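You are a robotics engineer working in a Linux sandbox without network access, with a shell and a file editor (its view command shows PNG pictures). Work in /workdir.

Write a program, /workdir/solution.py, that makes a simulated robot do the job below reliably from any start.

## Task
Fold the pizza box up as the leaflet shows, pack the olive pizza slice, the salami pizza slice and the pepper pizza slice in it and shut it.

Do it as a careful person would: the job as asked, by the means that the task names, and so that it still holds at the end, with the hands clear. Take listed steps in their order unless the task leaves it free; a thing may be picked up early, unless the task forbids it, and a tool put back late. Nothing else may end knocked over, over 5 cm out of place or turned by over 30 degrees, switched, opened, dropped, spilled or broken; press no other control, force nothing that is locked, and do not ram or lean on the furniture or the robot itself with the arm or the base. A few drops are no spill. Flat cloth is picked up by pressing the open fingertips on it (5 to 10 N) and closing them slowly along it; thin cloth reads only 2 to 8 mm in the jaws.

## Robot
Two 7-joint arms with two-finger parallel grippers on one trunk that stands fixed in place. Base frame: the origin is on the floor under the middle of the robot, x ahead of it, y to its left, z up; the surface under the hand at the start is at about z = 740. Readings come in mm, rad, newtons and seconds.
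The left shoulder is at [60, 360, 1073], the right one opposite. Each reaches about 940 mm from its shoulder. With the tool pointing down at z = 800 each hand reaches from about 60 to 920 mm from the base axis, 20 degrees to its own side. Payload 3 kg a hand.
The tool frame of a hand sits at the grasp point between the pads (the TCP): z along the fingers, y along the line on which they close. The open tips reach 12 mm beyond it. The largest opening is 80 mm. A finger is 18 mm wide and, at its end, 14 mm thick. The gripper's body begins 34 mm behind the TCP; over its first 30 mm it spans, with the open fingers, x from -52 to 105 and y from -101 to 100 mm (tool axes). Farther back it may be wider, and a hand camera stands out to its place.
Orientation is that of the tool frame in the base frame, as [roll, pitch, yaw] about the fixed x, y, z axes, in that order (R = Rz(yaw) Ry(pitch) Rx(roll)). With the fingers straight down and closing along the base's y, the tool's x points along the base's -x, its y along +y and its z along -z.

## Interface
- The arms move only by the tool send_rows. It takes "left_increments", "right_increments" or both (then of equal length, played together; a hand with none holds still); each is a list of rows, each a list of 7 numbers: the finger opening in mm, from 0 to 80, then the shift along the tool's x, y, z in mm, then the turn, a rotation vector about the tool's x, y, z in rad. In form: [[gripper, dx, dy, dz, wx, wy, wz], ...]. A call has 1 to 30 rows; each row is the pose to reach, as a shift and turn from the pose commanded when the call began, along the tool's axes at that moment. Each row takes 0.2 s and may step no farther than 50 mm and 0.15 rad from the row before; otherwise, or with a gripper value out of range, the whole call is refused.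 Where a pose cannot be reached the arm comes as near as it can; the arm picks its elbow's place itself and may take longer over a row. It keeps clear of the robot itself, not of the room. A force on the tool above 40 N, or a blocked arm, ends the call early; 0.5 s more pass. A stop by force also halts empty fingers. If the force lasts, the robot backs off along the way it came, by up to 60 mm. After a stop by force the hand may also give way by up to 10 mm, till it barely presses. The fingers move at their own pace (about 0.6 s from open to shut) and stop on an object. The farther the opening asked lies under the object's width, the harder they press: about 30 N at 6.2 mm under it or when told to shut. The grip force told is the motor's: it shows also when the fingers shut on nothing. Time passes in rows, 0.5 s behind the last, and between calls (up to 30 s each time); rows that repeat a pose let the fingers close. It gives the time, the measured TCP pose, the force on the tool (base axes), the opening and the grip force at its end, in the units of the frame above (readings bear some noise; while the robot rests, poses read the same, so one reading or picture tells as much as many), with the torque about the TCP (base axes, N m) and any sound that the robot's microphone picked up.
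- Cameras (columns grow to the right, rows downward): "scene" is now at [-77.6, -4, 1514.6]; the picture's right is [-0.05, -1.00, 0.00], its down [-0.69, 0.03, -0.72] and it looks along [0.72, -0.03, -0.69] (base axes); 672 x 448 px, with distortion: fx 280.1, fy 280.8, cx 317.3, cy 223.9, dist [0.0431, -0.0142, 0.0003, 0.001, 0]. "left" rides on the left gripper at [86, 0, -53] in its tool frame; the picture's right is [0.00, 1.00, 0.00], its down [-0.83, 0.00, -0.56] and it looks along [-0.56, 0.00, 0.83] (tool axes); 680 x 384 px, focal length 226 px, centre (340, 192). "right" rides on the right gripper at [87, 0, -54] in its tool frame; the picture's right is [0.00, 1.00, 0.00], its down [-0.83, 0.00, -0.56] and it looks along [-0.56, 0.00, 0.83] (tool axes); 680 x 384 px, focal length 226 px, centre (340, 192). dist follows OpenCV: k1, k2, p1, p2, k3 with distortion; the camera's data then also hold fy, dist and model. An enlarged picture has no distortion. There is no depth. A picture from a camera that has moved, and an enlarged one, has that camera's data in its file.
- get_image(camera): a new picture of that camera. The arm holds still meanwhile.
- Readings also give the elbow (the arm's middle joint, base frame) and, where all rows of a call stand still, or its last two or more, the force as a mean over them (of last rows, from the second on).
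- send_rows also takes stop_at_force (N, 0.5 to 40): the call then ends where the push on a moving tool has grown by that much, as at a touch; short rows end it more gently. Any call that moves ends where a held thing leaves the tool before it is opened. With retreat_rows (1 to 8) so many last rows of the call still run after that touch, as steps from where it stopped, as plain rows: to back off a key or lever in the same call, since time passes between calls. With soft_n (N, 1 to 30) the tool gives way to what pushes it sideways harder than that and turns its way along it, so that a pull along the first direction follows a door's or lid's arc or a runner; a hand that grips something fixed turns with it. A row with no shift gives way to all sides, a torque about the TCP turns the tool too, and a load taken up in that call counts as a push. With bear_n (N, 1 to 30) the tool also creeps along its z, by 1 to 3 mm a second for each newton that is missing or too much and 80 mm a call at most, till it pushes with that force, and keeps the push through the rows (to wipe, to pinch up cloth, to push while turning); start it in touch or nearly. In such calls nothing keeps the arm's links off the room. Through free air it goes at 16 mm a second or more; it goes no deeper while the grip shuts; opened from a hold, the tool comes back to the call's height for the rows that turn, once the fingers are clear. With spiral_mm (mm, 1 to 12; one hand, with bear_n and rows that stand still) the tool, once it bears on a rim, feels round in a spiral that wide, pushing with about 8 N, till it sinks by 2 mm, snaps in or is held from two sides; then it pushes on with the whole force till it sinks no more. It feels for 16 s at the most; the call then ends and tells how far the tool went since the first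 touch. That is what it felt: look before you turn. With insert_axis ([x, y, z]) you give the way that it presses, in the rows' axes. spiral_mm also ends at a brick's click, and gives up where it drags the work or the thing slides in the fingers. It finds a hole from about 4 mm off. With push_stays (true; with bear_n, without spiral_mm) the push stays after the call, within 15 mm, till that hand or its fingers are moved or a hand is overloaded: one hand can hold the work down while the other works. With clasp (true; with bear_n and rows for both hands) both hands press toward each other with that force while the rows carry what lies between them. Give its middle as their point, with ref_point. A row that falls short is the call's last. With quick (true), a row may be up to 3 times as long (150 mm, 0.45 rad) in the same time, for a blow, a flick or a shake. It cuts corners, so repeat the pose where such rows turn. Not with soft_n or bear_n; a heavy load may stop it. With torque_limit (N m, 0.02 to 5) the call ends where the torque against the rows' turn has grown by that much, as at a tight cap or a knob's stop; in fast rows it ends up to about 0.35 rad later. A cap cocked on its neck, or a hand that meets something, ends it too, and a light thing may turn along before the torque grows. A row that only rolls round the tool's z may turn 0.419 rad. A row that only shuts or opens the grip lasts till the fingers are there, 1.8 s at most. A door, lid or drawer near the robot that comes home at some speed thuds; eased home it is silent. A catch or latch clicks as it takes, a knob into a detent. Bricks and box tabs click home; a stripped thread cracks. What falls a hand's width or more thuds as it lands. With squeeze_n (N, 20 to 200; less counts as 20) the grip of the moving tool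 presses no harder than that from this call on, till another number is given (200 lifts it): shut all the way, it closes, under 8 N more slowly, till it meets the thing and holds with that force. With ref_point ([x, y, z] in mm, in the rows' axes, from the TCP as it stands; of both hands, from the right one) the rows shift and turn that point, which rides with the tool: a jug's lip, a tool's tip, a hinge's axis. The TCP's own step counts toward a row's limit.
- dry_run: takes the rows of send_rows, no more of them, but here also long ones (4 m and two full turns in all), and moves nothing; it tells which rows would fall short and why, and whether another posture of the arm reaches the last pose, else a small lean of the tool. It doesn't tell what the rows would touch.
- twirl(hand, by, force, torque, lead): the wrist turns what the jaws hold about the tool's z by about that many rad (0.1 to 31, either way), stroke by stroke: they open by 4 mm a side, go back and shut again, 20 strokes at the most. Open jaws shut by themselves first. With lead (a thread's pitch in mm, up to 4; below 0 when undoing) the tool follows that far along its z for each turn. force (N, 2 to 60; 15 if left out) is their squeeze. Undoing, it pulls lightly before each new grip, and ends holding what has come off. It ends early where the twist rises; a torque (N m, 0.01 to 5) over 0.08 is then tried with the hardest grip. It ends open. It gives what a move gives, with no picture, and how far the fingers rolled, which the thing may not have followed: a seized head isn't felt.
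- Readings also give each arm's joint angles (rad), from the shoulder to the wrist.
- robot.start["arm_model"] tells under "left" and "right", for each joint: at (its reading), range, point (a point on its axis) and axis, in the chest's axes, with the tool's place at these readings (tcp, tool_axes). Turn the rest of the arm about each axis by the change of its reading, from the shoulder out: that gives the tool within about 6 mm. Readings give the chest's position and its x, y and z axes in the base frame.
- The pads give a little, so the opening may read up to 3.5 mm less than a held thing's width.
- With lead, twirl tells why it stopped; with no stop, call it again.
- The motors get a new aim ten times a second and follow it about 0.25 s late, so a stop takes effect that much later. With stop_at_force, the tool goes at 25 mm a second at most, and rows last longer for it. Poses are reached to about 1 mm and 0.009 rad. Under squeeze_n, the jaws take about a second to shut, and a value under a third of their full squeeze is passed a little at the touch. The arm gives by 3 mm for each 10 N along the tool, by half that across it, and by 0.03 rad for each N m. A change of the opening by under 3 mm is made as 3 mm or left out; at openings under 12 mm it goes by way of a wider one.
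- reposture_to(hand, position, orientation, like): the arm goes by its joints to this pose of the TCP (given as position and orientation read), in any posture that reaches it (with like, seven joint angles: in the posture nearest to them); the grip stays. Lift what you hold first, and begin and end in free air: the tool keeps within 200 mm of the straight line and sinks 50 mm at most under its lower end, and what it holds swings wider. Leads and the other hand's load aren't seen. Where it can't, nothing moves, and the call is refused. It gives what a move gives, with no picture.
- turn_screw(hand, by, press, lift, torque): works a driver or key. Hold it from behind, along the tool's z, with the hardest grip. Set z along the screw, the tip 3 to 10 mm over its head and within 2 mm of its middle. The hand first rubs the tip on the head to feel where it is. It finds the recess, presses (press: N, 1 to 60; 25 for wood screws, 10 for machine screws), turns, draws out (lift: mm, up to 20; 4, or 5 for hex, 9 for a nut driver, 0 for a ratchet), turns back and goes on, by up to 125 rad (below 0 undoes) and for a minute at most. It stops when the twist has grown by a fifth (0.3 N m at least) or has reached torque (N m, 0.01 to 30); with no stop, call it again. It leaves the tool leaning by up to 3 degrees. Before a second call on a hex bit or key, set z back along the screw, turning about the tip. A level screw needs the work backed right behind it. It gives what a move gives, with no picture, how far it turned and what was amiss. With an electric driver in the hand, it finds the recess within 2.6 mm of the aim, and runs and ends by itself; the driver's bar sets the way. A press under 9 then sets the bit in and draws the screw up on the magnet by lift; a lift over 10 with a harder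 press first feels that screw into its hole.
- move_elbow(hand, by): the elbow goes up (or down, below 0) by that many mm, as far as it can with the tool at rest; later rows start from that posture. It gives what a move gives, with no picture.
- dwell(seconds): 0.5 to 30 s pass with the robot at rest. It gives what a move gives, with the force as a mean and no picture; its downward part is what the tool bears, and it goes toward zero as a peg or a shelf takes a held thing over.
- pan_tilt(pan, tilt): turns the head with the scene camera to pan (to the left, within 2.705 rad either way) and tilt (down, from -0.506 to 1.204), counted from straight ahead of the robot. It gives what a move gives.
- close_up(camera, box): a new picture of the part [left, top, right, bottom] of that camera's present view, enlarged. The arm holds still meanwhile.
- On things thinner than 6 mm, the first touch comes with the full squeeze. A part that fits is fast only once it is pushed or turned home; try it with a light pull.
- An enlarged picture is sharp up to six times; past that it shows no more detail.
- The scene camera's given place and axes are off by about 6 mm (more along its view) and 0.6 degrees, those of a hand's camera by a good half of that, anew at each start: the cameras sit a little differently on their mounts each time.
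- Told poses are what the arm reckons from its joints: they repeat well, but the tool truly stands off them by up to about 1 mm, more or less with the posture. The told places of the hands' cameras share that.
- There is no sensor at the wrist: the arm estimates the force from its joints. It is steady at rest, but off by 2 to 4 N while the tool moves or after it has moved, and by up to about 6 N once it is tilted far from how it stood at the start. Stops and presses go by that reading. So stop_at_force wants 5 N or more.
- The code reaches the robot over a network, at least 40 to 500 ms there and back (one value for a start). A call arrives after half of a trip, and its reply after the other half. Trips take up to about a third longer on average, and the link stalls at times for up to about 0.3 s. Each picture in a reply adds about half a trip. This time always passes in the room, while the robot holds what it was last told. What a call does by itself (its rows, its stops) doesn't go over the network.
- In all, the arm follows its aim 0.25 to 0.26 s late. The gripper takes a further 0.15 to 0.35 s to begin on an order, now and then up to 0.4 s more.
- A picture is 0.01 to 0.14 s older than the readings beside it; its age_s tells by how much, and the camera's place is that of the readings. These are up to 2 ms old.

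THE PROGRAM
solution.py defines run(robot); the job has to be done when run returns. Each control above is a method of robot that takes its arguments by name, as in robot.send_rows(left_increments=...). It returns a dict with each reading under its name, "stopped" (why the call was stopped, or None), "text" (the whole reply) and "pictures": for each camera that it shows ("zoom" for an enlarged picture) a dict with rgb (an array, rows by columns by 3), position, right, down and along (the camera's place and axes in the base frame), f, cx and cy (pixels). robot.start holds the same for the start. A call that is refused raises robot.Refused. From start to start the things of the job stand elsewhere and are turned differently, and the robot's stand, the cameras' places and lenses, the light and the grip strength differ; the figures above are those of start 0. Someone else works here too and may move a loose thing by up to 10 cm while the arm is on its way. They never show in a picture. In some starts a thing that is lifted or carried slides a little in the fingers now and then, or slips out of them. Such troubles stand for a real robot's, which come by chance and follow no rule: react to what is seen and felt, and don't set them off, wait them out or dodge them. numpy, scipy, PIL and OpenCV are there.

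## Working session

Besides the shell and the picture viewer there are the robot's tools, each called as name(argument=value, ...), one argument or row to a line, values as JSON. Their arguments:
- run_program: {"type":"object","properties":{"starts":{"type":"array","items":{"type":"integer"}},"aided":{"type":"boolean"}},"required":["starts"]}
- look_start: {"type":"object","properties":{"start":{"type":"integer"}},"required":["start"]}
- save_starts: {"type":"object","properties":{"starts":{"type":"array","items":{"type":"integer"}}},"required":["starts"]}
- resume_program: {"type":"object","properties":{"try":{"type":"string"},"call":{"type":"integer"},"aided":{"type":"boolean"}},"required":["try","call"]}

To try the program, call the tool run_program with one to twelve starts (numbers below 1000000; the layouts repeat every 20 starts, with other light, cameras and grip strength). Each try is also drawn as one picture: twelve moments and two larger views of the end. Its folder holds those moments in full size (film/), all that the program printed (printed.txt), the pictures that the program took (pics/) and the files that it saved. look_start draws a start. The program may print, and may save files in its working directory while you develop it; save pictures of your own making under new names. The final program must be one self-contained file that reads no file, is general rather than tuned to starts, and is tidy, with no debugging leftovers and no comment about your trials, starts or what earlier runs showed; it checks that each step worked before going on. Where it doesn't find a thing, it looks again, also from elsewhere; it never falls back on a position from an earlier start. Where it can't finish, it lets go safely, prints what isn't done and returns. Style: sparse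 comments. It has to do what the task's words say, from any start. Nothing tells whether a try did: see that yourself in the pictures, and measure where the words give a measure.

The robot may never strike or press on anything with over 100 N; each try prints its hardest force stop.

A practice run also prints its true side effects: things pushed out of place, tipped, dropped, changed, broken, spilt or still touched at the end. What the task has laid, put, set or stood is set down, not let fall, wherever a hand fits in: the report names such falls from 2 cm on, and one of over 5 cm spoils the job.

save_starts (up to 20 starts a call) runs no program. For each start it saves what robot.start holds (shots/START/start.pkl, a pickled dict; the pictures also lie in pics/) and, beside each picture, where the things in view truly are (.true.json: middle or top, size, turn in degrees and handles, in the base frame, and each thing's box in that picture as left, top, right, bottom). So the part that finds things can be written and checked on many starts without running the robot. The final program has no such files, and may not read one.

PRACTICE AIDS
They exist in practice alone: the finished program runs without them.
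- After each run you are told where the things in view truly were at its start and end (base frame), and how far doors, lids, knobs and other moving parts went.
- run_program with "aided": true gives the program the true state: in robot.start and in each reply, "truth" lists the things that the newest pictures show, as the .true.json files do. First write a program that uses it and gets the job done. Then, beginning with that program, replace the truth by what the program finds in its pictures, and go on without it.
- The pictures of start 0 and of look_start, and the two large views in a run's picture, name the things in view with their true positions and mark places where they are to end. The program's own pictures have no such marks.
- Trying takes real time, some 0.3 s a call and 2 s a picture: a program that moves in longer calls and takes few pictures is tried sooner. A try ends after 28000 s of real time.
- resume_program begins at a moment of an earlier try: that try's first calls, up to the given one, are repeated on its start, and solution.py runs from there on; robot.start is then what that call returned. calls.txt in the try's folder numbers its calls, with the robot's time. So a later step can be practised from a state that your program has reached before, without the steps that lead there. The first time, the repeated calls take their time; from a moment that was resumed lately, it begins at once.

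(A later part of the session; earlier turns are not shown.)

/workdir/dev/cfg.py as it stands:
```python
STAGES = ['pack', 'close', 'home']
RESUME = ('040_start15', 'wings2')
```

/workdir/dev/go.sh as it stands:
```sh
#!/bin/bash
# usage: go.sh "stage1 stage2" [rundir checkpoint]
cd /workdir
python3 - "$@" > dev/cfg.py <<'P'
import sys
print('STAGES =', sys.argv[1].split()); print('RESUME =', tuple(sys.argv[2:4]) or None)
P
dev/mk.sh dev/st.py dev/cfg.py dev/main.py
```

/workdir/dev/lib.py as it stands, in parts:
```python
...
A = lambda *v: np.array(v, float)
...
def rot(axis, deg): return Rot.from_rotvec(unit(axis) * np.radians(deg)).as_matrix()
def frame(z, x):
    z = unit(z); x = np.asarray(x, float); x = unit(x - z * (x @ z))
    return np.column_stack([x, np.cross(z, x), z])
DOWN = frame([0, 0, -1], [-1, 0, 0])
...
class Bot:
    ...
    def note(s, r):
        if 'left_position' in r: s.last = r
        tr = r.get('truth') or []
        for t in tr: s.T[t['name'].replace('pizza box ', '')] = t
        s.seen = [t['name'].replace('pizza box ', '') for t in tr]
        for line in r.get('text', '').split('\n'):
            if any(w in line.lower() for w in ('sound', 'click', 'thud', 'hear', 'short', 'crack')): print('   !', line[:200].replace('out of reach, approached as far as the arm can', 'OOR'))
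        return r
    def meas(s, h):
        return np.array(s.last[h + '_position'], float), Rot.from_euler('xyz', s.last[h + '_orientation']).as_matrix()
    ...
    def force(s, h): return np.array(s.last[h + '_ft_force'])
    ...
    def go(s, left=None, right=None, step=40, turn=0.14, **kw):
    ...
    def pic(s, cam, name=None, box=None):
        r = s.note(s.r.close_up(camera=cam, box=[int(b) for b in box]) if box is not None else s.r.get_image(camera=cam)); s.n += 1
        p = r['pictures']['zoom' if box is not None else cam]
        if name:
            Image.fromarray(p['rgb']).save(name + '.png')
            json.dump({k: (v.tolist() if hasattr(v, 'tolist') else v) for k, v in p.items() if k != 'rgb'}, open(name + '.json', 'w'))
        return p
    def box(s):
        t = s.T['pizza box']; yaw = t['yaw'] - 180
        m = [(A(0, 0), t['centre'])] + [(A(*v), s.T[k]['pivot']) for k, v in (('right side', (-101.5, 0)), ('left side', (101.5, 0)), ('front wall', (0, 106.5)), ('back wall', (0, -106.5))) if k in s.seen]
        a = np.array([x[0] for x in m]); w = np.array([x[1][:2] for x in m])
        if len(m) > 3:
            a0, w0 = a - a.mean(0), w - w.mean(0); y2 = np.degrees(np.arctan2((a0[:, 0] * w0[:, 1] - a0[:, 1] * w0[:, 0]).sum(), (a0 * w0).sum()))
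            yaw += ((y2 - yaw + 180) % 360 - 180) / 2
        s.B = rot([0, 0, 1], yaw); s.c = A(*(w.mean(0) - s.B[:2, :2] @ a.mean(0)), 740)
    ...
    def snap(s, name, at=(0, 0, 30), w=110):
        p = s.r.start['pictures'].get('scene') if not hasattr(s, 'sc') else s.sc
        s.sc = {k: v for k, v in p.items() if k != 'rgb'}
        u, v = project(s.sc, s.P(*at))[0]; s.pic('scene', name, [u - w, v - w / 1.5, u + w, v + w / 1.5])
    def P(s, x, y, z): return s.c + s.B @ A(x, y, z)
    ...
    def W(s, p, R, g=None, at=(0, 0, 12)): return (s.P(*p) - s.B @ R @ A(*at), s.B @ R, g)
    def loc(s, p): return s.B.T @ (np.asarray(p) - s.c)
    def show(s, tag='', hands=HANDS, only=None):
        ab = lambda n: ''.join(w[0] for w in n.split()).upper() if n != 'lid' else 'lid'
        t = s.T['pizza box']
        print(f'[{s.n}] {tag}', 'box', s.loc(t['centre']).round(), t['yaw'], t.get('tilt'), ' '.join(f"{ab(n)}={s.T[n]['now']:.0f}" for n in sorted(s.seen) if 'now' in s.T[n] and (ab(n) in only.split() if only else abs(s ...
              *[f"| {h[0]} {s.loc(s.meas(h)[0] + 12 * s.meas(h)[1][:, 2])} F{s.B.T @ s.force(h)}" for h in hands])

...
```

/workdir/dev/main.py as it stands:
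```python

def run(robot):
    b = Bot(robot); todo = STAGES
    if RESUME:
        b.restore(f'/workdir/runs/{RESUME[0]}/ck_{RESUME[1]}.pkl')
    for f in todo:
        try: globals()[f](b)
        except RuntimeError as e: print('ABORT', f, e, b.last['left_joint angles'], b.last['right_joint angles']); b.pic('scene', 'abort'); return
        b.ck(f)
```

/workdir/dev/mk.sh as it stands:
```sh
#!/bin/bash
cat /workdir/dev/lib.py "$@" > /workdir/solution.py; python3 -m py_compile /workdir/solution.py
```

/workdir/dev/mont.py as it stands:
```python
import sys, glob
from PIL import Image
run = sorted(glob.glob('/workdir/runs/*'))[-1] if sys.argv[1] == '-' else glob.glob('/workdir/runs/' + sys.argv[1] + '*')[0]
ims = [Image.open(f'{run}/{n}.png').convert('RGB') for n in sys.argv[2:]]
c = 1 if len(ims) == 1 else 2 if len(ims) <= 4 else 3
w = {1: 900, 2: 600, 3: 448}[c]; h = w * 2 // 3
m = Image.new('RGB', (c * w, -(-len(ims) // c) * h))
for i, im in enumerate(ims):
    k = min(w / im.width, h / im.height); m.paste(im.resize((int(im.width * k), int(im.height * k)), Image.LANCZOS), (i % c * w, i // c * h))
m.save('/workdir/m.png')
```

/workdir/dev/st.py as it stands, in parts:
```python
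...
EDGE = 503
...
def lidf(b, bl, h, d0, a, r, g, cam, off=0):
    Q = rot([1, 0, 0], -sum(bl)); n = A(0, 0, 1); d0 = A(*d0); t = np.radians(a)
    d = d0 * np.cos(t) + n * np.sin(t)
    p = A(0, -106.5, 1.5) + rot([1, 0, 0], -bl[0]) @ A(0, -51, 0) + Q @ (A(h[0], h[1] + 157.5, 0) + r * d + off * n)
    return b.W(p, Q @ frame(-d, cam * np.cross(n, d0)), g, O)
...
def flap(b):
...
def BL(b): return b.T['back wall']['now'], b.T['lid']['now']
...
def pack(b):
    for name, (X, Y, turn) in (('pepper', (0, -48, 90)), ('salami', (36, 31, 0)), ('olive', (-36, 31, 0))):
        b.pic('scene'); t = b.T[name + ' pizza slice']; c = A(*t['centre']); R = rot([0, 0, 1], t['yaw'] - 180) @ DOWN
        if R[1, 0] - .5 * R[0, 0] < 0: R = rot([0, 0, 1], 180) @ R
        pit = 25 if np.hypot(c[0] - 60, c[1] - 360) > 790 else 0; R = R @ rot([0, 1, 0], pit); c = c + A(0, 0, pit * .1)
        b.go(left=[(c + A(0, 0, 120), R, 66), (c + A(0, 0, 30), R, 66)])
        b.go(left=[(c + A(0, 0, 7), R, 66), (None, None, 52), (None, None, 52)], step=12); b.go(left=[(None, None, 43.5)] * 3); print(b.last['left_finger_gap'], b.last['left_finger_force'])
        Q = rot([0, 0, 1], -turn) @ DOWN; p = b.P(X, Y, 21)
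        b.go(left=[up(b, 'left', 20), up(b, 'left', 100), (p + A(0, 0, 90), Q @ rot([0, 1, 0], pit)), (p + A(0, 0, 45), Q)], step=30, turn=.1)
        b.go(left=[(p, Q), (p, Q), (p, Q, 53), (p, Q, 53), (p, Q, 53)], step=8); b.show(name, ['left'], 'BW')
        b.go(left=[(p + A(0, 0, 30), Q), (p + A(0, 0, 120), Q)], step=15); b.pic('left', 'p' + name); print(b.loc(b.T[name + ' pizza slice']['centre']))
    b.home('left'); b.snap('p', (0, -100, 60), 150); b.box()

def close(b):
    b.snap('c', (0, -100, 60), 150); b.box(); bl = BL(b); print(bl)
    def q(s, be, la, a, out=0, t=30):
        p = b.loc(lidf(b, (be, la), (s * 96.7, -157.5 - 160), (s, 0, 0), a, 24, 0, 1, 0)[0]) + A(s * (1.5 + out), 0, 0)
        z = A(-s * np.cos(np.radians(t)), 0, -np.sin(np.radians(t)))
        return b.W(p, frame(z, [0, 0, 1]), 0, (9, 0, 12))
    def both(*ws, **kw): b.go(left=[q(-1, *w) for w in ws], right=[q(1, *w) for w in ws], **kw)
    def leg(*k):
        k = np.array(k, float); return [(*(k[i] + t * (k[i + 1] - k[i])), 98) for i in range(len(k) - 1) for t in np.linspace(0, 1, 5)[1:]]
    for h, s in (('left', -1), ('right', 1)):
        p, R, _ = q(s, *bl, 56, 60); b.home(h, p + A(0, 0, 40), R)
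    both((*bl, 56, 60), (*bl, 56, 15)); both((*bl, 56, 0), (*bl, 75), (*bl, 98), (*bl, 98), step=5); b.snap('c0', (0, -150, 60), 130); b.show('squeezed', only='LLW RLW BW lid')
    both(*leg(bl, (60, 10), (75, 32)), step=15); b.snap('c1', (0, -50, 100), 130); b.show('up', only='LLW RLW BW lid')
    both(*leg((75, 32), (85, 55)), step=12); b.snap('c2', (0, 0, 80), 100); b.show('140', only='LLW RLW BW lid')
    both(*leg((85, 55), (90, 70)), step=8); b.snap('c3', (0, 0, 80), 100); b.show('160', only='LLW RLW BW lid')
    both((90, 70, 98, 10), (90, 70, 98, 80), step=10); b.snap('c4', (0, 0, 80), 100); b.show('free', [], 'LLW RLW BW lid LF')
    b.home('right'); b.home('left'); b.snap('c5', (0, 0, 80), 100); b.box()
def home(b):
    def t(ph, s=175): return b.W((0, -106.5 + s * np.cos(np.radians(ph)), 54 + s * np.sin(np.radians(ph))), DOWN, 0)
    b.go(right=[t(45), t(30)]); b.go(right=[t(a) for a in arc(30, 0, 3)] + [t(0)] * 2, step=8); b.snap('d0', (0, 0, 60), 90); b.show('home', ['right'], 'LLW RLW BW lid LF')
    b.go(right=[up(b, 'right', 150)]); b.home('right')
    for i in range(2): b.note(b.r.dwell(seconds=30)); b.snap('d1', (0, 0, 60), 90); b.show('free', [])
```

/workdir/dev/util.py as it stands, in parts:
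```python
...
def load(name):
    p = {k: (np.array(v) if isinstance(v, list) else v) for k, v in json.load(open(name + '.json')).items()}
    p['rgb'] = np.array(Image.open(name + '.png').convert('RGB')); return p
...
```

```bash
cd /workdir && python3 - <<'E'
s=open('dev/st.py').read()
s=s.replace("(p + A(0, 0, 90), Q @ rot([0, 1, 0], pit)), (p + A(0, 0, 45), Q)], step=30","(A(680, 150, 880), R), (p + A(0, 0, 100), Q), (p + A(0, 0, 60), Q)], step=30")
s+='''
def pack3(b):
    Q = DOWN; p = b.P(-36, 31, 21); b.grip['left'] = 43.5; b.cmd['left'] = b.meas('left')
    b.go(left=[(A(680, 150, 880), None), (p + A(0, 0, 100), Q), (p + A(0, 0, 60), Q)], step=30, turn=.1); b.pic('left', 'p0')
    b.go(left=[(p, Q), (p, Q), (p, Q, 53), (p, Q, 53), (p, Q, 53)], step=8); b.show('olive', ['left'], 'BW')
    b.go(left=[(p + A(0, 0, 30), Q), (p + A(0, 0, 120), Q)], step=15); b.pic('left', 'p1'); print(b.loc(b.T['olive pizza slice']['centre']))
    b.home('left'); b.snap('p', (0, -100, 60), 150); b.box()
'''
open('dev/st.py','w').write(s)
E
tail -3 runs/041_start15/calls.txt; dev/go.sh "pack3 close home" 040_start15 wings2
```

```text
165 388.8 s send_rows
166 391.5 s send_rows
167 391.7 s get_image
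```

resume_program(
  try="041_start15",
  call=166,
  aided=true,
)

```text
start 15: the program ran to its end; ended at 518 s after 33 calls; force stops 0; side effects: none; picture: runs/042_start15/film.png
truly, at the start (base frame, mm): pizza box middle [637.0, -25.0, 741.0], turned 180.0 degrees; olive pizza slice middle [870.0, 259.0, 753.0], turned 64.0 degrees; pizza box inside top [637.0, -26.0, 743.0], turned 180.0 degrees; salami pizza slice middle [792.0, 292.0, 753.0], turned 67.0 degrees; pepper pizza slice middle [715.0, 324.0, 753.0], turned 70.0 degrees; pizza box right back ear middle [509.0, -156.0, 741.0], turned to 0.0 degrees (shut 90.0, open 0.0); pizza box back wall middle [636.0, -157.0, 741.0], turned to -0.0 degrees (shut 90.0, open 0.0); pizza box right lid wing middle [519.0, -287.0, 741.0], turned to 0.0 degrees (shut 90.0, open 0.0); pizza box right side middle [509.0, -24.0, 741.0], turned to -0.0 degrees (shut 90.0, open 0.0); pizza box lid middle [636.0, -284.0, 741.0], turned to 0.0 degrees (shut 90.0, open 0.0); pizza box left back ear middle [763.0, -157.0, 741.0], turned to 0.0 degrees (shut 90.0, open 0.0); pizza box left lid wing middle [753.0, -288.0, 741.0], turned to 0.0 degrees (shut 90.0, open 0.0); pizza box inner wall middle [637.0, 165.0, 741.0], turned to 0.0 degrees (shut 90.0, open 0.0); pizza box lid flap middle [636.0, -406.0, 741.0], turned to 0.0 degrees (shut 90.0, open 0.0); pizza box left side middle [764.0, -25.0, 741.0], turned to 0.0 degrees (shut 90.0, open 0.0); pizza box right front ear middle [510.0, 108.0, 741.0], turned to -0.0 degrees (shut 90.0, open 0.0)
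truly, at the end (base frame, mm): pizza box middle [714.0, -91.0, 741.0], turned 93.0 degrees; olive pizza slice middle [746.0, -117.0, 752.0], turned -177.0 degrees; pizza box inside top [712.0, -91.0, 743.0], turned 93.0 degrees; salami pizza slice middle [745.0, -165.0, 752.0], turned -177.0 degrees; pepper pizza slice middle [664.0, -140.0, 752.0], turned 93.0 degrees; pizza box left lid wing middle [564.0, -214.0, 881.0], turned to 24.4 degrees (shut 90.0, open 0.0); pizza box lid flap middle [553.0, -99.0, 978.0], turned to 94.0 degrees (shut 90.0, open 0.0); pizza box lid middle [551.0, -99.0, 876.0], turned to 37.0 degrees (shut 90.0, open 0.0); pizza box right lid wing middle [553.0, 16.0, 881.0], turned to 23.4 degrees (shut 90.0, open 0.0); pizza box back wall middle [589.0, -98.0, 759.0], turned to 42.2 degrees (shut 90.0, open 0.0); pizza box left side middle [719.0, -192.0, 767.0], turned to 90.9 degrees (shut 90.0, open 0.0); pizza tray middle [792.0, 292.0, 745.0], turned 67.0 degrees; pizza box right side middle [709.0, 11.0, 767.0], turned to 88.5 degrees (shut 90.0, open 0.0); pizza box wall top middle [818.0, -86.0, 793.0], turned to 79.3 degrees (shut 90.0, open 0.0)
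truly, parts that move: pizza box right back ear turns from 90 (shut) to 0 (open) degrees: 0 at the start, 0 to 114.3 on the way, 87.6 at the end; pizza box back wall turns from 90 (shut) to 0 (open) degrees: -0 at the start, -0 to 91.1 on the way, 42.2 at the end; pizza box right lid wing turns from 90 (shut) to 0 (open) degrees: 0 at the start, 0 to 64.8 on the way, 23.4 at the end; pizza box right side turns from 90 (shut) to 0 (open) degrees: -0 at the start, -0 to 89.3 on the way, 88.5 at the end; pizza box lid turns from 90 (shut) to 0 (open) degrees: 0 at the start, -1.4 to 76.3 on the way, 37 at the end; pizza box left back ear turns from 90 (shut) to 0 (open) degrees: 0 at the start, 0 to 114.5 on the way, 87.7 at the end; pizza box left lid wing turns from 90 (shut) to 0 (open) degrees: 0 at the start, 0 to 64.1 on the way, 24.4 at the end; pizza box inner wall turns from 90 (shut) to 0 (open) degrees: 0 at the start, 0 to 101.1 on the way, 99.8 at the end
   ! left hand OOR: row 9 (row 9: the arm is stretched; short by 14.0 mm and 0.087 rad)
[130] olive box [ 0. -0.  1.] 90.0 0 BW=20 | l [-35.4  30.4   8.8] F[ 2.1 -1.1  1.7]
[-35.7  33.5  12. ]
== checkpoint pack3 t=407.1
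(19.9, -1.4)
[137] squeezed box [-1.  2.  1.] 90.0 0 BW=26 LLW=64 lid=-1 RLW=65 | l [-103.3 -298.    84.3] F[-9.8 -0.6  0.1] | r [ 102.5 -297.9   84.1] F[ 9.8 -0.1  1.9]
[139] up box [ 6. 33.  1.] 94.0 0 BW=90 LLW=52 lid=13 RLW=51 | l [-99.2 -50.3 189.2] F[ 0.8 -2.  -0.1] | r [100.  -50.2 189.1] F[ 0.6 -2.   3.9]
[141] 140 box [ 9. 44.  1.] 95.0 0 BW=91 LLW=42 lid=52 RLW=39 | l [-100.3   27.5  131.4] F[-0.2 -1.3  4.7] | r [ 99.2  27.8 132.9] F[-0.7 -0.7 10.5]
[143] 160 box [13. 48.  1.] 94.0 0 LLW=5 lid=76 RLW=5 | l [-99.8  52.2  86.1] F[ 0.7 -7.9 19.4] | r [98.2 52.3 84.8] F[ 1.1 -6.1 20. ]
[145] free box [53. 55. 66.] 93.0 40 BW=91 LLW=12 lid=72 LF=94
== checkpoint close t=440.3
[149] home box [-0. -0.  1.] 93.0 0 BW=42 lid=37 | r [-0.1 68.8 53.8] F[-0.1 -0.3 -0.1]
[151] free box [-0. -0.  1.] 93.0 0 BW=42 LBE=88 LLW=24 LS=91 lid=37 LF=94 RBE=88 RLW=23 RS=88 WT=79
[152] free box [-0. -0.  1.] 93.0 0 BW=42 LBE=88 LLW=24 LS=91 lid=37 LF=94 RBE=88 RLW=23 RS=88 WT=79
== checkpoint home t=517.1
```

```bash
cd /workdir && python3 dev/mont.py - p1 c0 c1 c2 c3 c4
```

```text
(no output)
```

View /workdir/m.png

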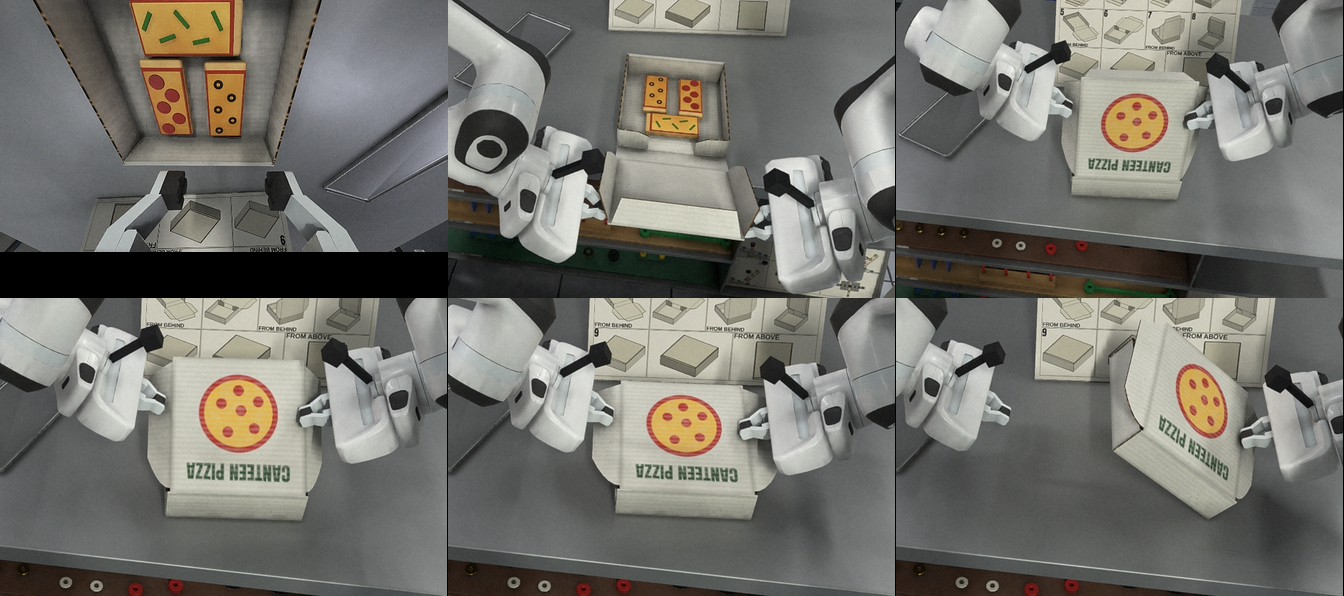

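```bash
cd /workdir
python3 - <<'E'
s=open('dev/st.py').read()
a=s.index("def close(b):"); b=s.index("def home(b):")
s=s[:a]+'''def close(b):
    b.snap('c', (0, -100, 60), 150); b.box(); bl = BL(b); print(bl)
    def q(s, be, la, X, n, t):
        p = b.loc(lidf(b, (be, la), (s * X, -157.5 - 160), (s, 0, 0), 90, n, 0, 1, 0)[0])
        z = A(-s * np.sin(np.radians(t)), 0, -np.cos(np.radians(t))); R = frame(z, [s, 0, 0])
        return b.W(p, R, 0, (-9, -14 * np.sign(R[1, 1]), 12))
    def both(*ws, **kw): b.go(left=[q(-1, *w) for w in ws], right=[q(1, *w) for w in ws], **kw)
    def leg(*k):
        k = np.array(k, float); return [(*(k[i] + t * (k[i + 1] - k[i])), 94, 24, 30) for i in range(len(k) - 1) for t in np.linspace(0, 1, 5)[1:]]
    both((*bl, 150, 100, 10), (*bl, 140, 14, 10)); both((*bl, 122, 14, 10), (*bl, 112, 19, 10), (*bl, 103, 23, 10), (*bl, 94, 24, 15), (*bl, 94, 24, 15), step=5); b.snap('c0', (0, -150, 60), 130); b.show('squeezed', only='LLW RLW BW lid')
    both(*leg(bl, (55, 12), (70, 35)), step=15); b.snap('c1', (0, -50, 100), 130); b.show('up', only='LLW RLW BW lid')
    both(*leg((70, 35), (83, 57)), step=12); b.snap('c2', (0, 0, 80), 100); b.show('140', only='LLW RLW BW lid')
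    both(*leg((83, 57), (88, 72)), step=8); b.snap('c3', (0, 0, 80), 100); b.show('160', only='LLW RLW BW lid')
    both((88, 72, 112, 24, 30), (88, 72, 140, -40, 20), step=10); b.snap('c4', (0, 0, 80), 100); b.show('free', [], 'LLW RLW BW lid LF')
    b.home('right'); b.home('left'); b.snap('c5', (0, 0, 80), 100); b.box()
'''+s[b:]
open('dev/st.py','w').write(s)
E
grep -n " 407\." runs/042_start15/calls.txt; dev/go.sh "close home" 042_start15 pack3
```

```text
172:172 407.1 s reposture_to
173:173 407.4 s close_up
174:174 407.9 s close_up
```

resume_program(
  try="042_start15",
  call=173,
  aided=true,
)

```text
start 15: the program ran to its end; ended at 442 s after 17 calls; force stops 2, the hardest at 49 N; side effects: none; picture: runs/043_start15/film.png
truly, at the start (base frame, mm): pizza box middle [637.0, -25.0, 741.0], turned 180.0 degrees; olive pizza slice middle [870.0, 259.0, 753.0], turned 64.0 degrees; pizza box inside top [637.0, -26.0, 743.0], turned 180.0 degrees; salami pizza slice middle [792.0, 292.0, 753.0], turned 67.0 degrees; pepper pizza slice middle [715.0, 324.0, 753.0], turned 70.0 degrees; pizza box right back ear middle [509.0, -156.0, 741.0], turned to 0.0 degrees (shut 90.0, open 0.0); pizza box back wall middle [636.0, -157.0, 741.0], turned to -0.0 degrees (shut 90.0, open 0.0); pizza box right lid wing middle [519.0, -287.0, 741.0], turned to 0.0 degrees (shut 90.0, open 0.0); pizza box right side middle [509.0, -24.0, 741.0], turned to -0.0 degrees (shut 90.0, open 0.0); pizza box lid middle [636.0, -284.0, 741.0], turned to 0.0 degrees (shut 90.0, open 0.0); pizza box left back ear middle [763.0, -157.0, 741.0], turned to 0.0 degrees (shut 90.0, open 0.0); pizza box left lid wing middle [753.0, -288.0, 741.0],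 turned to 0.0 degrees (shut 90.0, open 0.0); pizza box inner wall middle [637.0, 165.0, 741.0], turned to 0.0 degrees (shut 90.0, open 0.0); pizza box lid flap middle [636.0, -406.0, 741.0], turned to 0.0 degrees (shut 90.0, open 0.0); pizza box left side middle [764.0, -25.0, 741.0], turned to 0.0 degrees (shut 90.0, open 0.0); pizza box right front ear middle [510.0, 108.0, 741.0], turned to -0.0 degrees (shut 90.0, open 0.0)
truly, at the end (base frame, mm): pizza box middle [936.0, -61.0, 741.0], turned 91.0 degrees; olive pizza slice middle [964.0, -24.0, 752.0], turned -179.0 degrees; pizza box inside top [934.0, -61.0, 743.0], turned 91.0 degrees; salami pizza slice middle [962.0, -97.0, 752.0], turned -179.0 degrees; pepper pizza slice middle [886.0, -62.0, 752.0], turned 90.0 degrees; pizza box left lid wing middle [703.0, -173.0, 821.0], turned to 49.9 degrees (shut 90.0, open 0.0); pizza box left back ear middle [832.0, -134.0, 766.0], turned to 87.3 degrees (shut 90.0, open 0.0); pizza box lid middle [696.0, -63.0, 806.0], turned to 29.7 degrees (shut 90.0, open 0.0); pizza box lid flap middle [627.0, -64.0, 881.0], turned to 94.6 degrees (shut 90.0, open 0.0); pizza box left side middle [937.0, -161.0, 767.0], turned to 91.4 degrees (shut 90.0, open 0.0); pizza box back wall middle [804.0, -62.0, 744.0], turned to 6.0 degrees (shut 90.0, open 0.0); pizza box right back ear middle [831.0, 12.0, 767.0], turned to 87.1 degrees (shut 90.0, open 0.0); pizza box right lid wing middle [701.0, 47.0, 821.0], turned to 51.3 degrees (shut 90.0, open 0.0); pizza box wall top middle [1039.0, -59.0, 793.0], turned to 80.8 degrees (shut 90.0, open 0.0); pizza box right side middle [935.0, 41.0, 767.0], turned to 89.1 degrees (shut 90.0, open 0.0); pizza box left front ear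 middle [1040.0, -131.0, 766.0], turned to 89.6 degrees (shut 90.0, open 0.0)
truly, parts that move: pizza box right back ear turns from 90 (shut) to 0 (open) degrees: 0 at the start, 0 to 87.4 on the way, 87.1 at the end; pizza box back wall turns from 90 (shut) to 0 (open) degrees: -0 at the start, -0 to 58.6 on the way, 6 at the end; pizza box right lid wing turns from 90 (shut) to 0 (open) degrees: 0 at the start, 0 to 82.8 on the way, 51.3 at the end; pizza box right side turns from 90 (shut) to 0 (open) degrees: -0 at the start, -0 to 89.3 on the way, 89.1 at the end; pizza box lid turns from 90 (shut) to 0 (open) degrees: 0 at the start, -1.4 to 72.8 on the way, 29.7 at the end; pizza box left back ear turns from 90 (shut) to 0 (open) degrees: 0 at the start, 0 to 88.6 on the way, 87.3 at the end; pizza box left lid wing turns from 90 (shut) to 0 (open) degrees: 0 at the start, 0 to 83.6 on the way, 49.9 at the end; pizza box inner wall turns from 90 (shut) to 0 (open) degrees: 0 at the start, 0 to 98.3 on the way, 98.3 at the end
(19.9, -1.4)
[137] squeezed box [-1.  1.  2.] 90.0 0 BW=26 LLW=84 lid=-1 RLW=83 | l [-108.4 -284.2   89.9] F[-16.9  -2.6   1.3] | r [ 106.4 -285.6   90.2] F[17.7 -1.2 -1.4]
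[139] up box [  0. 152.  14.] 90.0 7 BW=58 LLW=68 lid=2 RLW=68 | l [-104.4  -44.2  193.8] F[-5.2 -4.  -0.9] | r [103.8 -45.4 194.9] F[ 5.9 -1.2  0.9]
[141] 140 box [  1. 244.   1.] 89.0 0 BW=7 LLW=68 lid=68 RLW=68 | l [-104.5   40.6  134. ] F[-5.2 -3.8  1.9] | r [103.6  39.  134.3] F[ 5.5 -2.6  4. ]
   stopped: stopped in row 6 (right hand): the force on the tool passed its limit at 49 N (the reading
[143] 160 box [ -3. 276.   1.] 91.0 0 BW=2 LLW=64 lid=70 RLW=67 | l [-105.1   59.8  124. ] F[-1.7  0.6  0.4] | r [104.6  58.4 123.2] F[ 2.8 -1.   2.4]
   stopped: stopped in row 6 (right hand): the force on the tool passed its limit at 44 N (the reading
[145] free box [ -3. 276.   1.] 91.0 0 BW=-0 LLW=51 lid=73 LF=95 RLW=56
== checkpoint close t=437.7
   ! right hand OOR: row 10 (row 10: the arm is stretched; short by 31.0 mm and 0.087 rad)
ABORT home reach [0.049, -0.202, 0.178, 2.351, 0.047, 0.988, 0.194] [0.284, 1.189, 0.023, 0.449, -0.021, 1.503, 1.401]
```

```bash
cd /workdir && python3 dev/mont.py - c0 c1 c2 c3
```

```text
(no output)
```

View /workdir/m.png

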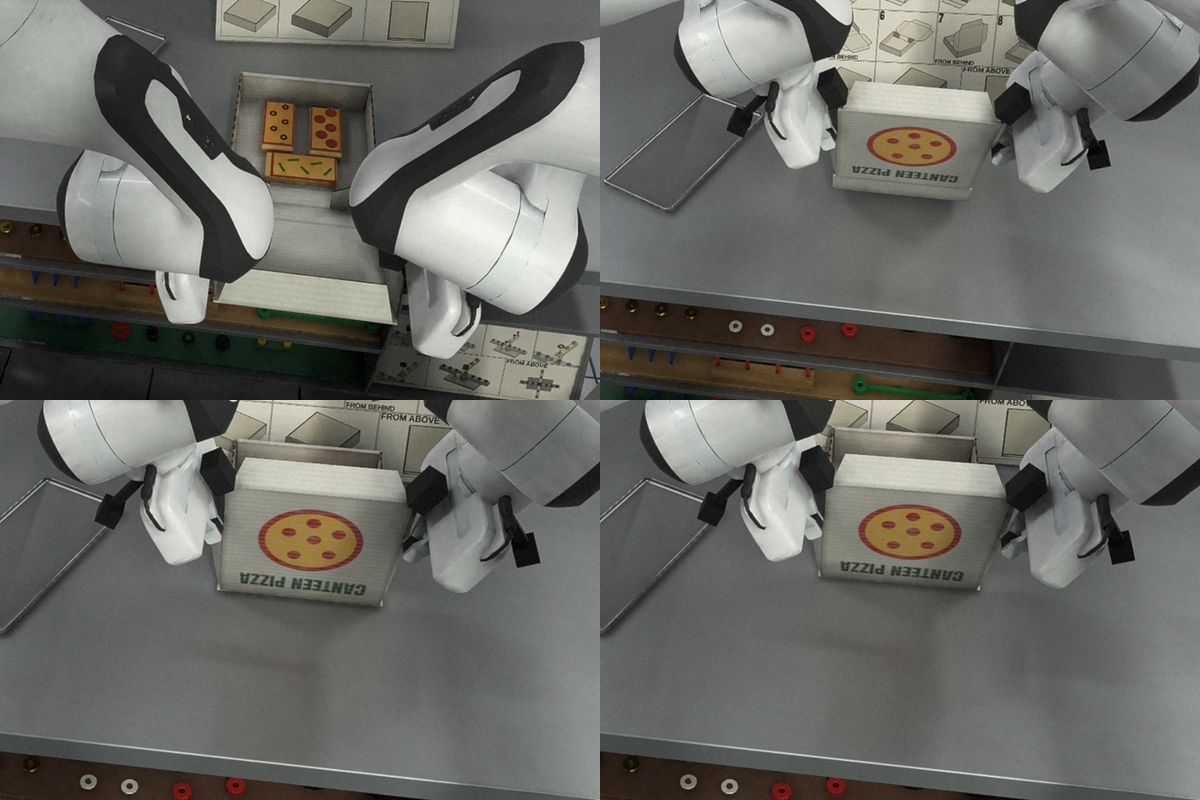

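```bash
cd /workdir && cat >> dev/st.py <<'E'

def sliptest(b):
    b.snap('c', (0, -100, 60), 150); b.box(); bl = BL(b); print(bl)
    def q(s, be, la, X, n, t):
        p = b.loc(lidf(b, (be, la), (s * X, -157.5 - 160), (s, 0, 0), 90, n, 0, 1, 0)[0])
        z = A(-s * np.sin(np.radians(t)), 0, -np.cos(np.radians(t))); R = frame(z, [s, 0, 0])
        return b.W(p, R, 0, (-9, -14 * np.sign(R[1, 1]), 12))
    def both(*ws, **kw): b.go(left=[q(-1, *w) for w in ws], right=[q(1, *w) for w in ws], **kw)
    def rep(t):
        b.pic('right', 's' + t); b.snap('x', (0, -150, 60), 130); print(t, b.last['time_s'], [b.T[k]['now'] for k in ('back wall', 'lid', 'left lid wing', 'right lid wing')], b.force('right'), b.force('left'))
    both((*bl, 150, 100, 10), (*bl, 140, 14, 10)); rep('0')
    for X, n in ((120, 14), (116, 17), (112, 19), (107, 21), (103, 23), (99, 24)):
        both((*bl, X, n, 10), step=5); rep(str(X))
        if X in (112, 103): b.note(b.r.dwell(seconds=15)); rep('wait')
E
dev/go.sh "sliptest" 042_start15 pack3
```

```text
(no output)
```

resume_program(
  try="042_start15",
  call=173,
  aided=true,
)

```text
start 15: the program ran to its end; ended at 460 s after 28 calls; force stops 0; side effects: pizza box right dust is still touched; pizza box left dust is still touched; picture: runs/044_start15/film.png
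truly, at the start (base frame, mm): pizza box middle [637.0, -25.0, 741.0], turned 180.0 degrees; olive pizza slice middle [870.0, 259.0, 753.0], turned 64.0 degrees; pizza box inside top [637.0, -26.0, 743.0], turned 180.0 degrees; salami pizza slice middle [792.0, 292.0, 753.0], turned 67.0 degrees; pepper pizza slice middle [715.0, 324.0, 753.0], turned 70.0 degrees; pizza box right back ear middle [509.0, -156.0, 741.0], turned to 0.0 degrees (shut 90.0, open 0.0); pizza box back wall middle [636.0, -157.0, 741.0], turned to -0.0 degrees (shut 90.0, open 0.0); pizza box right lid wing middle [519.0, -287.0, 741.0], turned to 0.0 degrees (shut 90.0, open 0.0); pizza box right side middle [509.0, -24.0, 741.0], turned to -0.0 degrees (shut 90.0, open 0.0); pizza box lid middle [636.0, -284.0, 741.0], turned to 0.0 degrees (shut 90.0, open 0.0); pizza box left back ear middle [763.0, -157.0, 741.0], turned to 0.0 degrees (shut 90.0, open 0.0); pizza box left lid wing middle [753.0, -288.0, 741.0], turned to 0.0 degrees (shut 90.0, open 0.0); pizza box inner wall middle [637.0, 165.0, 741.0], turned to 0.0 degrees (shut 90.0, open 0.0); pizza box lid flap middle [636.0, -406.0, 741.0], turned to 0.0 degrees (shut 90.0, open 0.0); pizza box left side middle [764.0, -25.0, 741.0], turned to 0.0 degrees (shut 90.0, open 0.0); pizza box right front ear middle [510.0, 108.0, 741.0], turned to -0.0 degrees (shut 90.0, open 0.0)
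truly, at the end (base frame, mm): pizza box middle [660.0, -63.0, 741.0], turned 90.0 degrees; olive pizza slice middle [694.0, -27.0, 752.0], turned -180.0 degrees; pizza box inside top [658.0, -63.0, 743.0], turned 90.0 degrees; salami pizza slice middle [691.0, -98.0, 752.0], turned 180.0 degrees; pepper pizza slice middle [612.0, -63.0, 752.0], turned 90.0 degrees; pizza box right lid wing middle [420.0, 38.0, 825.0], turned to 83.1 degrees (shut 90.0, open 0.0); pizza box left lid wing middle [419.0, -161.0, 825.0], turned to 83.1 degrees (shut 90.0, open 0.0); pizza box lid flap middle [332.0, -61.0, 865.0], turned to 94.3 degrees (shut 90.0, open 0.0); pizza box lid middle [415.0, -61.0, 805.0], turned to -1.0 degrees (shut 90.0, open 0.0); pizza box right back ear middle [556.0, 11.0, 768.0], turned to 87.3 degrees (shut 90.0, open 0.0); pizza box left back ear middle [555.0, -135.0, 766.0], turned to 87.3 degrees (shut 90.0, open 0.0); pizza box back wall middle [530.0, -62.0, 752.0], turned to 25.2 degrees (shut 90.0, open 0.0); pizza box right side middle [661.0, 39.0, 767.0], turned to 89.0 degrees (shut 90.0, open 0.0); pizza box left side middle [660.0, -164.0, 767.0], turned to 91.4 degrees (shut 90.0, open 0.0); pizza box right front ear middle [764.0, 9.0, 768.0], turned to 89.6 degrees (shut 90.0, open 0.0); pizza box left front ear middle [763.0, -135.0, 766.0], turned to 89.6 degrees (shut 90.0, open 0.0)
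truly, parts that move: pizza box right back ear turns from 90 (shut) to 0 (open) degrees: 0 at the start, 0 to 87.3 on the way, 87.3 at the end; pizza box back wall turns from 90 (shut) to 0 (open) degrees: -0 at the start, -0 to 25.2 on the way, 25.2 at the end; pizza box right lid wing turns from 90 (shut) to 0 (open) degrees: 0 at the start, 0 to 83.1 on the way, 83.1 at the end; pizza box right side turns from 90 (shut) to 0 (open) degrees: -0 at the start, -0 to 89.3 on the way, 89 at the end; pizza box lid turns from 90 (shut) to 0 (open) degrees: 0 at the start, -1.6 to 0 on the way, -1 at the end; pizza box left back ear turns from 90 (shut) to 0 (open) degrees: 0 at the start, 0 to 87.3 on the way, 87.3 at the end; pizza box left lid wing turns from 90 (shut) to 0 (open) degrees: 0 at the start, 0 to 83.1 on the way, 83.1 at the end; pizza box inner wall turns from 90 (shut) to 0 (open) degrees: 0 at the start, 0 to 98.3 on the way, 98.3 at the end
(19.9, -1.4)
0 411.8 [19.9, -1.4, 51.5, 51.2] [-1.   0.1  0.3] [-1.4 -1.3  0.9]
120 414.5 [19.2, -1.4, 56.1, 57.2] [-0.1 -1.1 -0.5] [-3.3  1.5  0.8]
116 416.6 [19.4, -1.5, 62.3, 62.5] [-0.8 -2.3 -0.4] [-2.6  2.8 -1.2]
112 418.7 [19.6, -1.5, 68.7, 67.3] [-0.3 -2.5  0. ] [-2.7  3.6 -0.5]
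wait 435.6 [19.6, -1.6, 68.7, 67.5] [ 0.  -2.1 -0.6] [-3.1  3.5 -0.1]
107 437.8 [19.6, -1.6, 76.1, 74.8] [-0.7 -3.3 -0.6] [-1.9  4.4 -0.5]
103 439.9 [20.0, -1.6, 81.0, 80.3] [-0.3 -3.9 -0.9] [-1.5  4.3 -1.3]
wait 456.8 [20.0, -1.6, 81.0, 80.3] [-0.6 -3.9 -0.7] [-1.6  4.4 -1. ]
99 458.9 [25.2, -1.0, 83.1, 83.1] [ 0.2 -6.  -1.1] [-2.4  7.6  0.3]
== checkpoint sliptest t=458.9
```

```bash
cd /workdir && python3 - <<'E'
from PIL import Image
r='runs/044_start15/'
m=Image.new('RGB',(1320,880))
for i,n in enumerate(['s120','s112','s103','s99']):
    m.paste(Image.open(r+n+'.png').crop((190,150,490,350)).resize((660,440),Image.LANCZOS),(i%2*660,i//2*440))
m.save('m.png')
E
```

```text
(no output)
```

View /workdir/m.png

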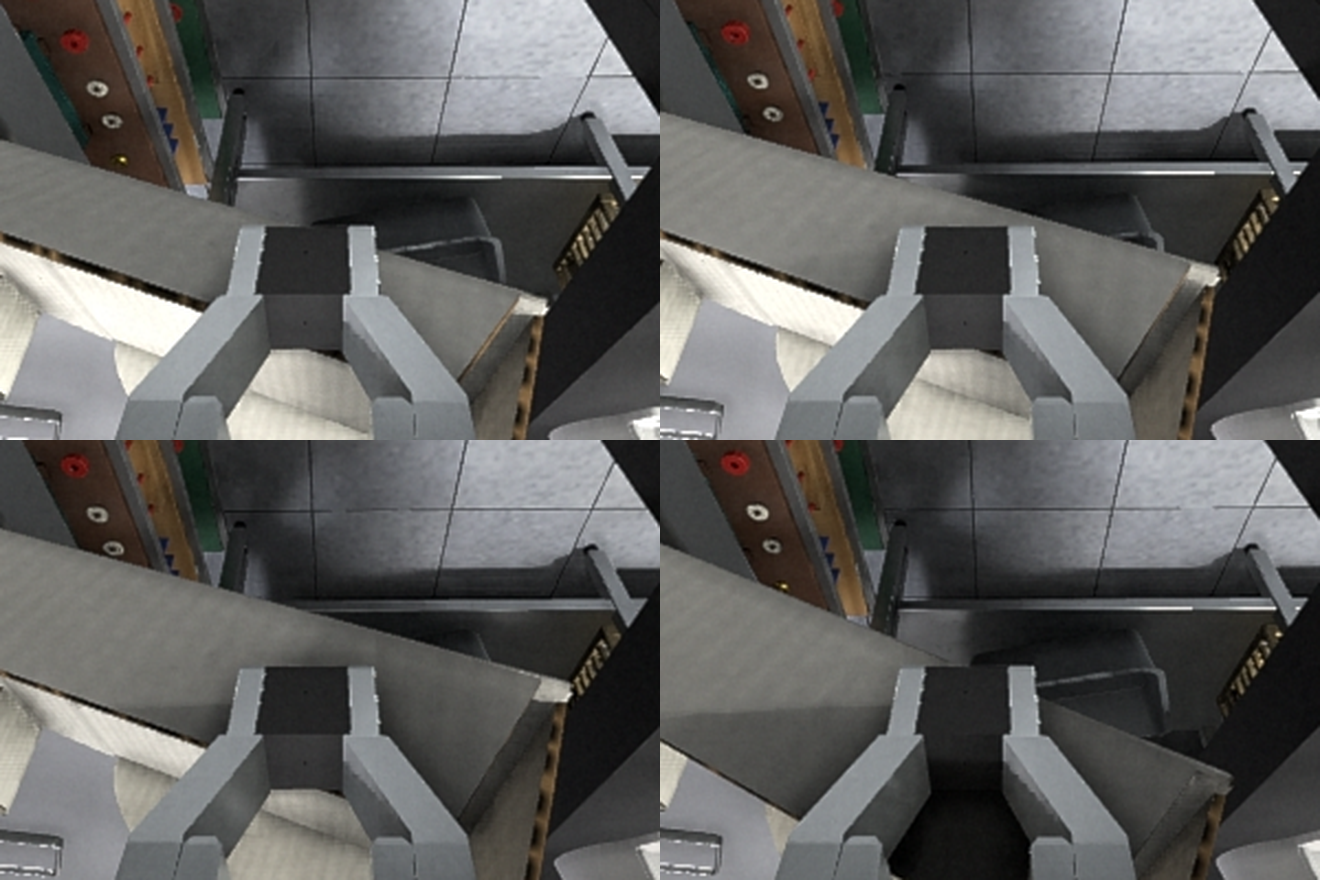

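```bash
cd /workdir
python3 - <<'E'
s=open('dev/st.py').read()
a=s.index("def close(b):"); b=s.index("def home(b):")
s=s[:a]+'''def close(b):
    b.snap('c', (0, -100, 60), 150); b.box(); bl = BL(b); print(bl)
    def q(s, be, la, X, n, t, g=0):
        p = b.loc(lidf(b, (be, la), (s * X, -157.5 - 166), (s, 0, 0), 90, n, 0, 1, 0)[0])
        z = A(-s * np.sin(np.radians(t)), 0, -np.cos(np.radians(t))); R = frame(z, [0, -1, 0])
        return b.W(p, R, g, (9, -s * np.sign(R[0, 1]) * (14 + g / 2), 12))
    def both(*ws, **kw): b.go(left=[q(-1, *w) for w in ws], right=[q(1, *w) for w in ws], **kw)
    def leg(*k):
        k = np.array(k, float); return [(*(k[i] + t * (k[i + 1] - k[i])), 94.5, 24, 58) for i in range(len(k) - 1) for t in np.linspace(0, 1, 5)[1:]]
    def rep(n, at=(0, 0, 80)): b.pic('right', 'r' + n); b.snap('c' + n, at, 130); b.show(n, only='LLW RLW BW lid')
    both((*bl, 160, 100, 10, 30), (*bl, 140, 14, 10, 30)); both((*bl, 122, 14, 10, 30), (*bl, 112, 19, 10, 30), (*bl, 103, 23, 10, 30), (*bl, 94.5, 24, 10, 30), step=5); rep('0', (0, -150, 60))
    if BL(b)[0] - bl[0] > 3: raise RuntimeError('slip')
    both((*bl, 94.5, 24, 58, 0), step=10, turn=.06); rep('1', (0, -150, 60))
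    both(*leg(bl, (55, 12), (70, 35)), step=15); rep('2')
    if b.loc(b.T['pizza box']['centre'])[1] > 40: raise RuntimeError('slid')
    both(*leg((70, 35), (83, 57)), step=12); rep('3')
    both(*leg((83, 57), (88, 72)), step=8); rep('4')
    both((88, 72, 112, 24, 58), (88, 72, 140, -40, 30), step=10); rep('5')
    b.home('right'); b.home('left'); b.snap('c6', (0, 0, 80), 100); b.box()
'''+s[b:]
open('dev/st.py','w').write(s)
E
dev/go.sh "close home" 042_start15 pack3
```

```text
(no output)
```

resume_program(
  try="042_start15",
  call=173,
  aided=true,
)

```text
start 15: the program ran to its end; ended at 520 s after 32 calls; force stops 0; side effects: none; picture: runs/045_start15/film.png
truly, at the start (base frame, mm): pizza box middle [637.0, -25.0, 741.0], turned 180.0 degrees; olive pizza slice middle [870.0, 259.0, 753.0], turned 64.0 degrees; pizza box inside top [637.0, -26.0, 743.0], turned 180.0 degrees; salami pizza slice middle [792.0, 292.0, 753.0], turned 67.0 degrees; pepper pizza slice middle [715.0, 324.0, 753.0], turned 70.0 degrees; pizza box right back ear middle [509.0, -156.0, 741.0], turned to 0.0 degrees (shut 90.0, open 0.0); pizza box back wall middle [636.0, -157.0, 741.0], turned to -0.0 degrees (shut 90.0, open 0.0); pizza box right lid wing middle [519.0, -287.0, 741.0], turned to 0.0 degrees (shut 90.0, open 0.0); pizza box right side middle [509.0, -24.0, 741.0], turned to -0.0 degrees (shut 90.0, open 0.0); pizza box lid middle [636.0, -284.0, 741.0], turned to 0.0 degrees (shut 90.0, open 0.0); pizza box left back ear middle [763.0, -157.0, 741.0], turned to 0.0 degrees (shut 90.0, open 0.0); pizza box left lid wing middle [753.0, -288.0, 741.0], turned to 0.0 degrees (shut 90.0, open 0.0); pizza box inner wall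 middle [637.0, 165.0, 741.0], turned to 0.0 degrees (shut 90.0, open 0.0); pizza box lid flap middle [636.0, -406.0, 741.0], turned to 0.0 degrees (shut 90.0, open 0.0); pizza box left side middle [764.0, -25.0, 741.0], turned to 0.0 degrees (shut 90.0, open 0.0); pizza box right front ear middle [510.0, 108.0, 741.0], turned to -0.0 degrees (shut 90.0, open 0.0)
truly, at the end (base frame, mm): pizza box middle [671.0, -62.0, 741.0], turned 89.0 degrees; olive pizza slice middle [702.0, -27.0, 752.0], turned 180.0 degrees; pizza box inside top [669.0, -62.0, 743.0], turned 89.0 degrees; salami pizza slice middle [699.0, -98.0, 752.0], turned 179.0 degrees; pepper pizza slice middle [622.0, -62.0, 752.0], turned 90.0 degrees; pizza box left lid wing middle [449.0, -169.0, 843.0], turned to 52.1 degrees (shut 90.0, open 0.0); pizza box right lid wing middle [451.0, 50.0, 843.0], turned to 51.8 degrees (shut 90.0, open 0.0); pizza box lid flap middle [382.0, -58.0, 912.0], turned to 94.2 degrees (shut 90.0, open 0.0); pizza box left back ear middle [565.0, -134.0, 768.0], turned to 87.7 degrees (shut 90.0, open 0.0); pizza box lid middle [442.0, -59.0, 829.0], turned to 20.4 degrees (shut 90.0, open 0.0); pizza box left side middle [669.0, -164.0, 767.0], turned to 88.6 degrees (shut 90.0, open 0.0); pizza box right back ear middle [567.0, 13.0, 768.0], turned to 87.6 degrees (shut 90.0, open 0.0); pizza box right side middle [672.0, 40.0, 767.0], turned to 88.6 degrees (shut 90.0, open 0.0); pizza box back wall middle [540.0, -60.0, 751.0], turned to 22.0 degrees (shut 90.0, open 0.0); pizza tray middle [792.0, 292.0, 745.0], turned 67.0 degrees; pizza box left front ear middle [773.0, -136.0, 768.0], turned to 89.8 degrees (shut 90.0, open 0.0)
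truly, parts that move: pizza box right back ear turns from 90 (shut) to 0 (open) degrees: 0 at the start, 0 to 100.4 on the way, 87.6 at the end; pizza box back wall turns from 90 (shut) to 0 (open) degrees: -0 at the start, -0 to 68.8 on the way, 22 at the end; pizza box right lid wing turns from 90 (shut) to 0 (open) degrees: 0 at the start, 0 to 96 on the way, 51.8 at the end; pizza box right side turns from 90 (shut) to 0 (open) degrees: -0 at the start, -0 to 89.7 on the way, 88.6 at the end; pizza box lid turns from 90 (shut) to 0 (open) degrees: 0 at the start, -2.2 to 57.5 on the way, 20.4 at the end; pizza box left back ear turns from 90 (shut) to 0 (open) degrees: 0 at the start, 0 to 89.2 on the way, 87.7 at the end; pizza box left lid wing turns from 90 (shut) to 0 (open) degrees: 0 at the start, 0 to 96.8 on the way, 52.1 at the end; pizza box inner wall turns from 90 (shut) to 0 (open) degrees: 0 at the start, 0 to 98.3 on the way, 98.3 at the end
(19.9, -1.4)
[138] 0 box [-1. -0.  1.] 90.0 0 BW=20 LLW=97 lid=-2 RLW=96 | l [-124.  -295.3   89.3] F[-5.  -1.6  1. ] | r [ 122.4 -296.3   89.5] F[ 6.2 -0.7 -1.1]
[141] 1 box [-2.  1.  1.] 90.0 0 BW=20 LLW=95 lid=-2 RLW=95 | l [-103.5 -294.5   82.4] F[-3.9 -2.   2.4] | r [ 101.9 -295.4   83.4] F[ 4.3 -0.2  2.2]
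[144] 2 box [ 0. 11.  1.] 90.0 0 BW=69 LLW=93 lid=32 RLW=92 | l [-103.7  -48.3  192.1] F[-4.  -0.3  2.4] | r [103.5 -48.6 193.4] F[ 5.1 -2.6  4.6]
[147] 3 box [ 0. 11.  1.] 89.0 0 LLW=93 lid=57 RLW=92 | l [-103.8   39.6  129.6] F[-1.  -0.8  2. ] | r [103.5  39.1 131. ] F[ 4.9 -1.   5.4]
[150] 4 box [-1. 11.  1.] 89.0 0 BW=22 | l [-102.3   65.2   74.6] F[ 0.7 -0.7 -0.2] | r [100.6  64.2  74.9] F[ 0.7 -1.2  1.8]
[153] 5 box [-1. 11.  1.] 89.0 0 RLW=52 | l [-152.8   42.9  140.3] F[ 1.4 -0.7 -1.6] | r [151.9  42.5 140.6] F[-0.3 -0.4  0.2]
== checkpoint close t=442.9
[157] home box [0. 0. 1.] 89.0 0 BW=22 | r [-0.4 68.  54. ] F[ 0.2 -1.   1.2]
[159] free box [0. 0. 1.] 89.0 0 BW=22 LBE=88 LFE=90 LLW=52 LS=89 lid=20 LF=94 RBE=88 RLW=52 RS=89
[160] free box [0. 0. 1.] 89.0 0 BW=22 LBE=88 LFE=90 LLW=52 LS=89 lid=20 LF=94 RBE=88 RLW=52 RS=89
== checkpoint home t=519.9
```

```bash
cd /workdir && python3 dev/mont.py - c2 c3 c4 r2 r3 r4; python3 - <<'E'
import json,glob
for f in sorted(glob.glob('/workdir/runs/045_start15/pics/*true.json'))[:20]:
    t=json.load(open(f)); print(f[-25:], [(x['name'][10:],x['now']) for x in t if 'now' in x and ('lid' in x['name'] or 'back' in x['name'])])
E
```

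```text
(no output)
```

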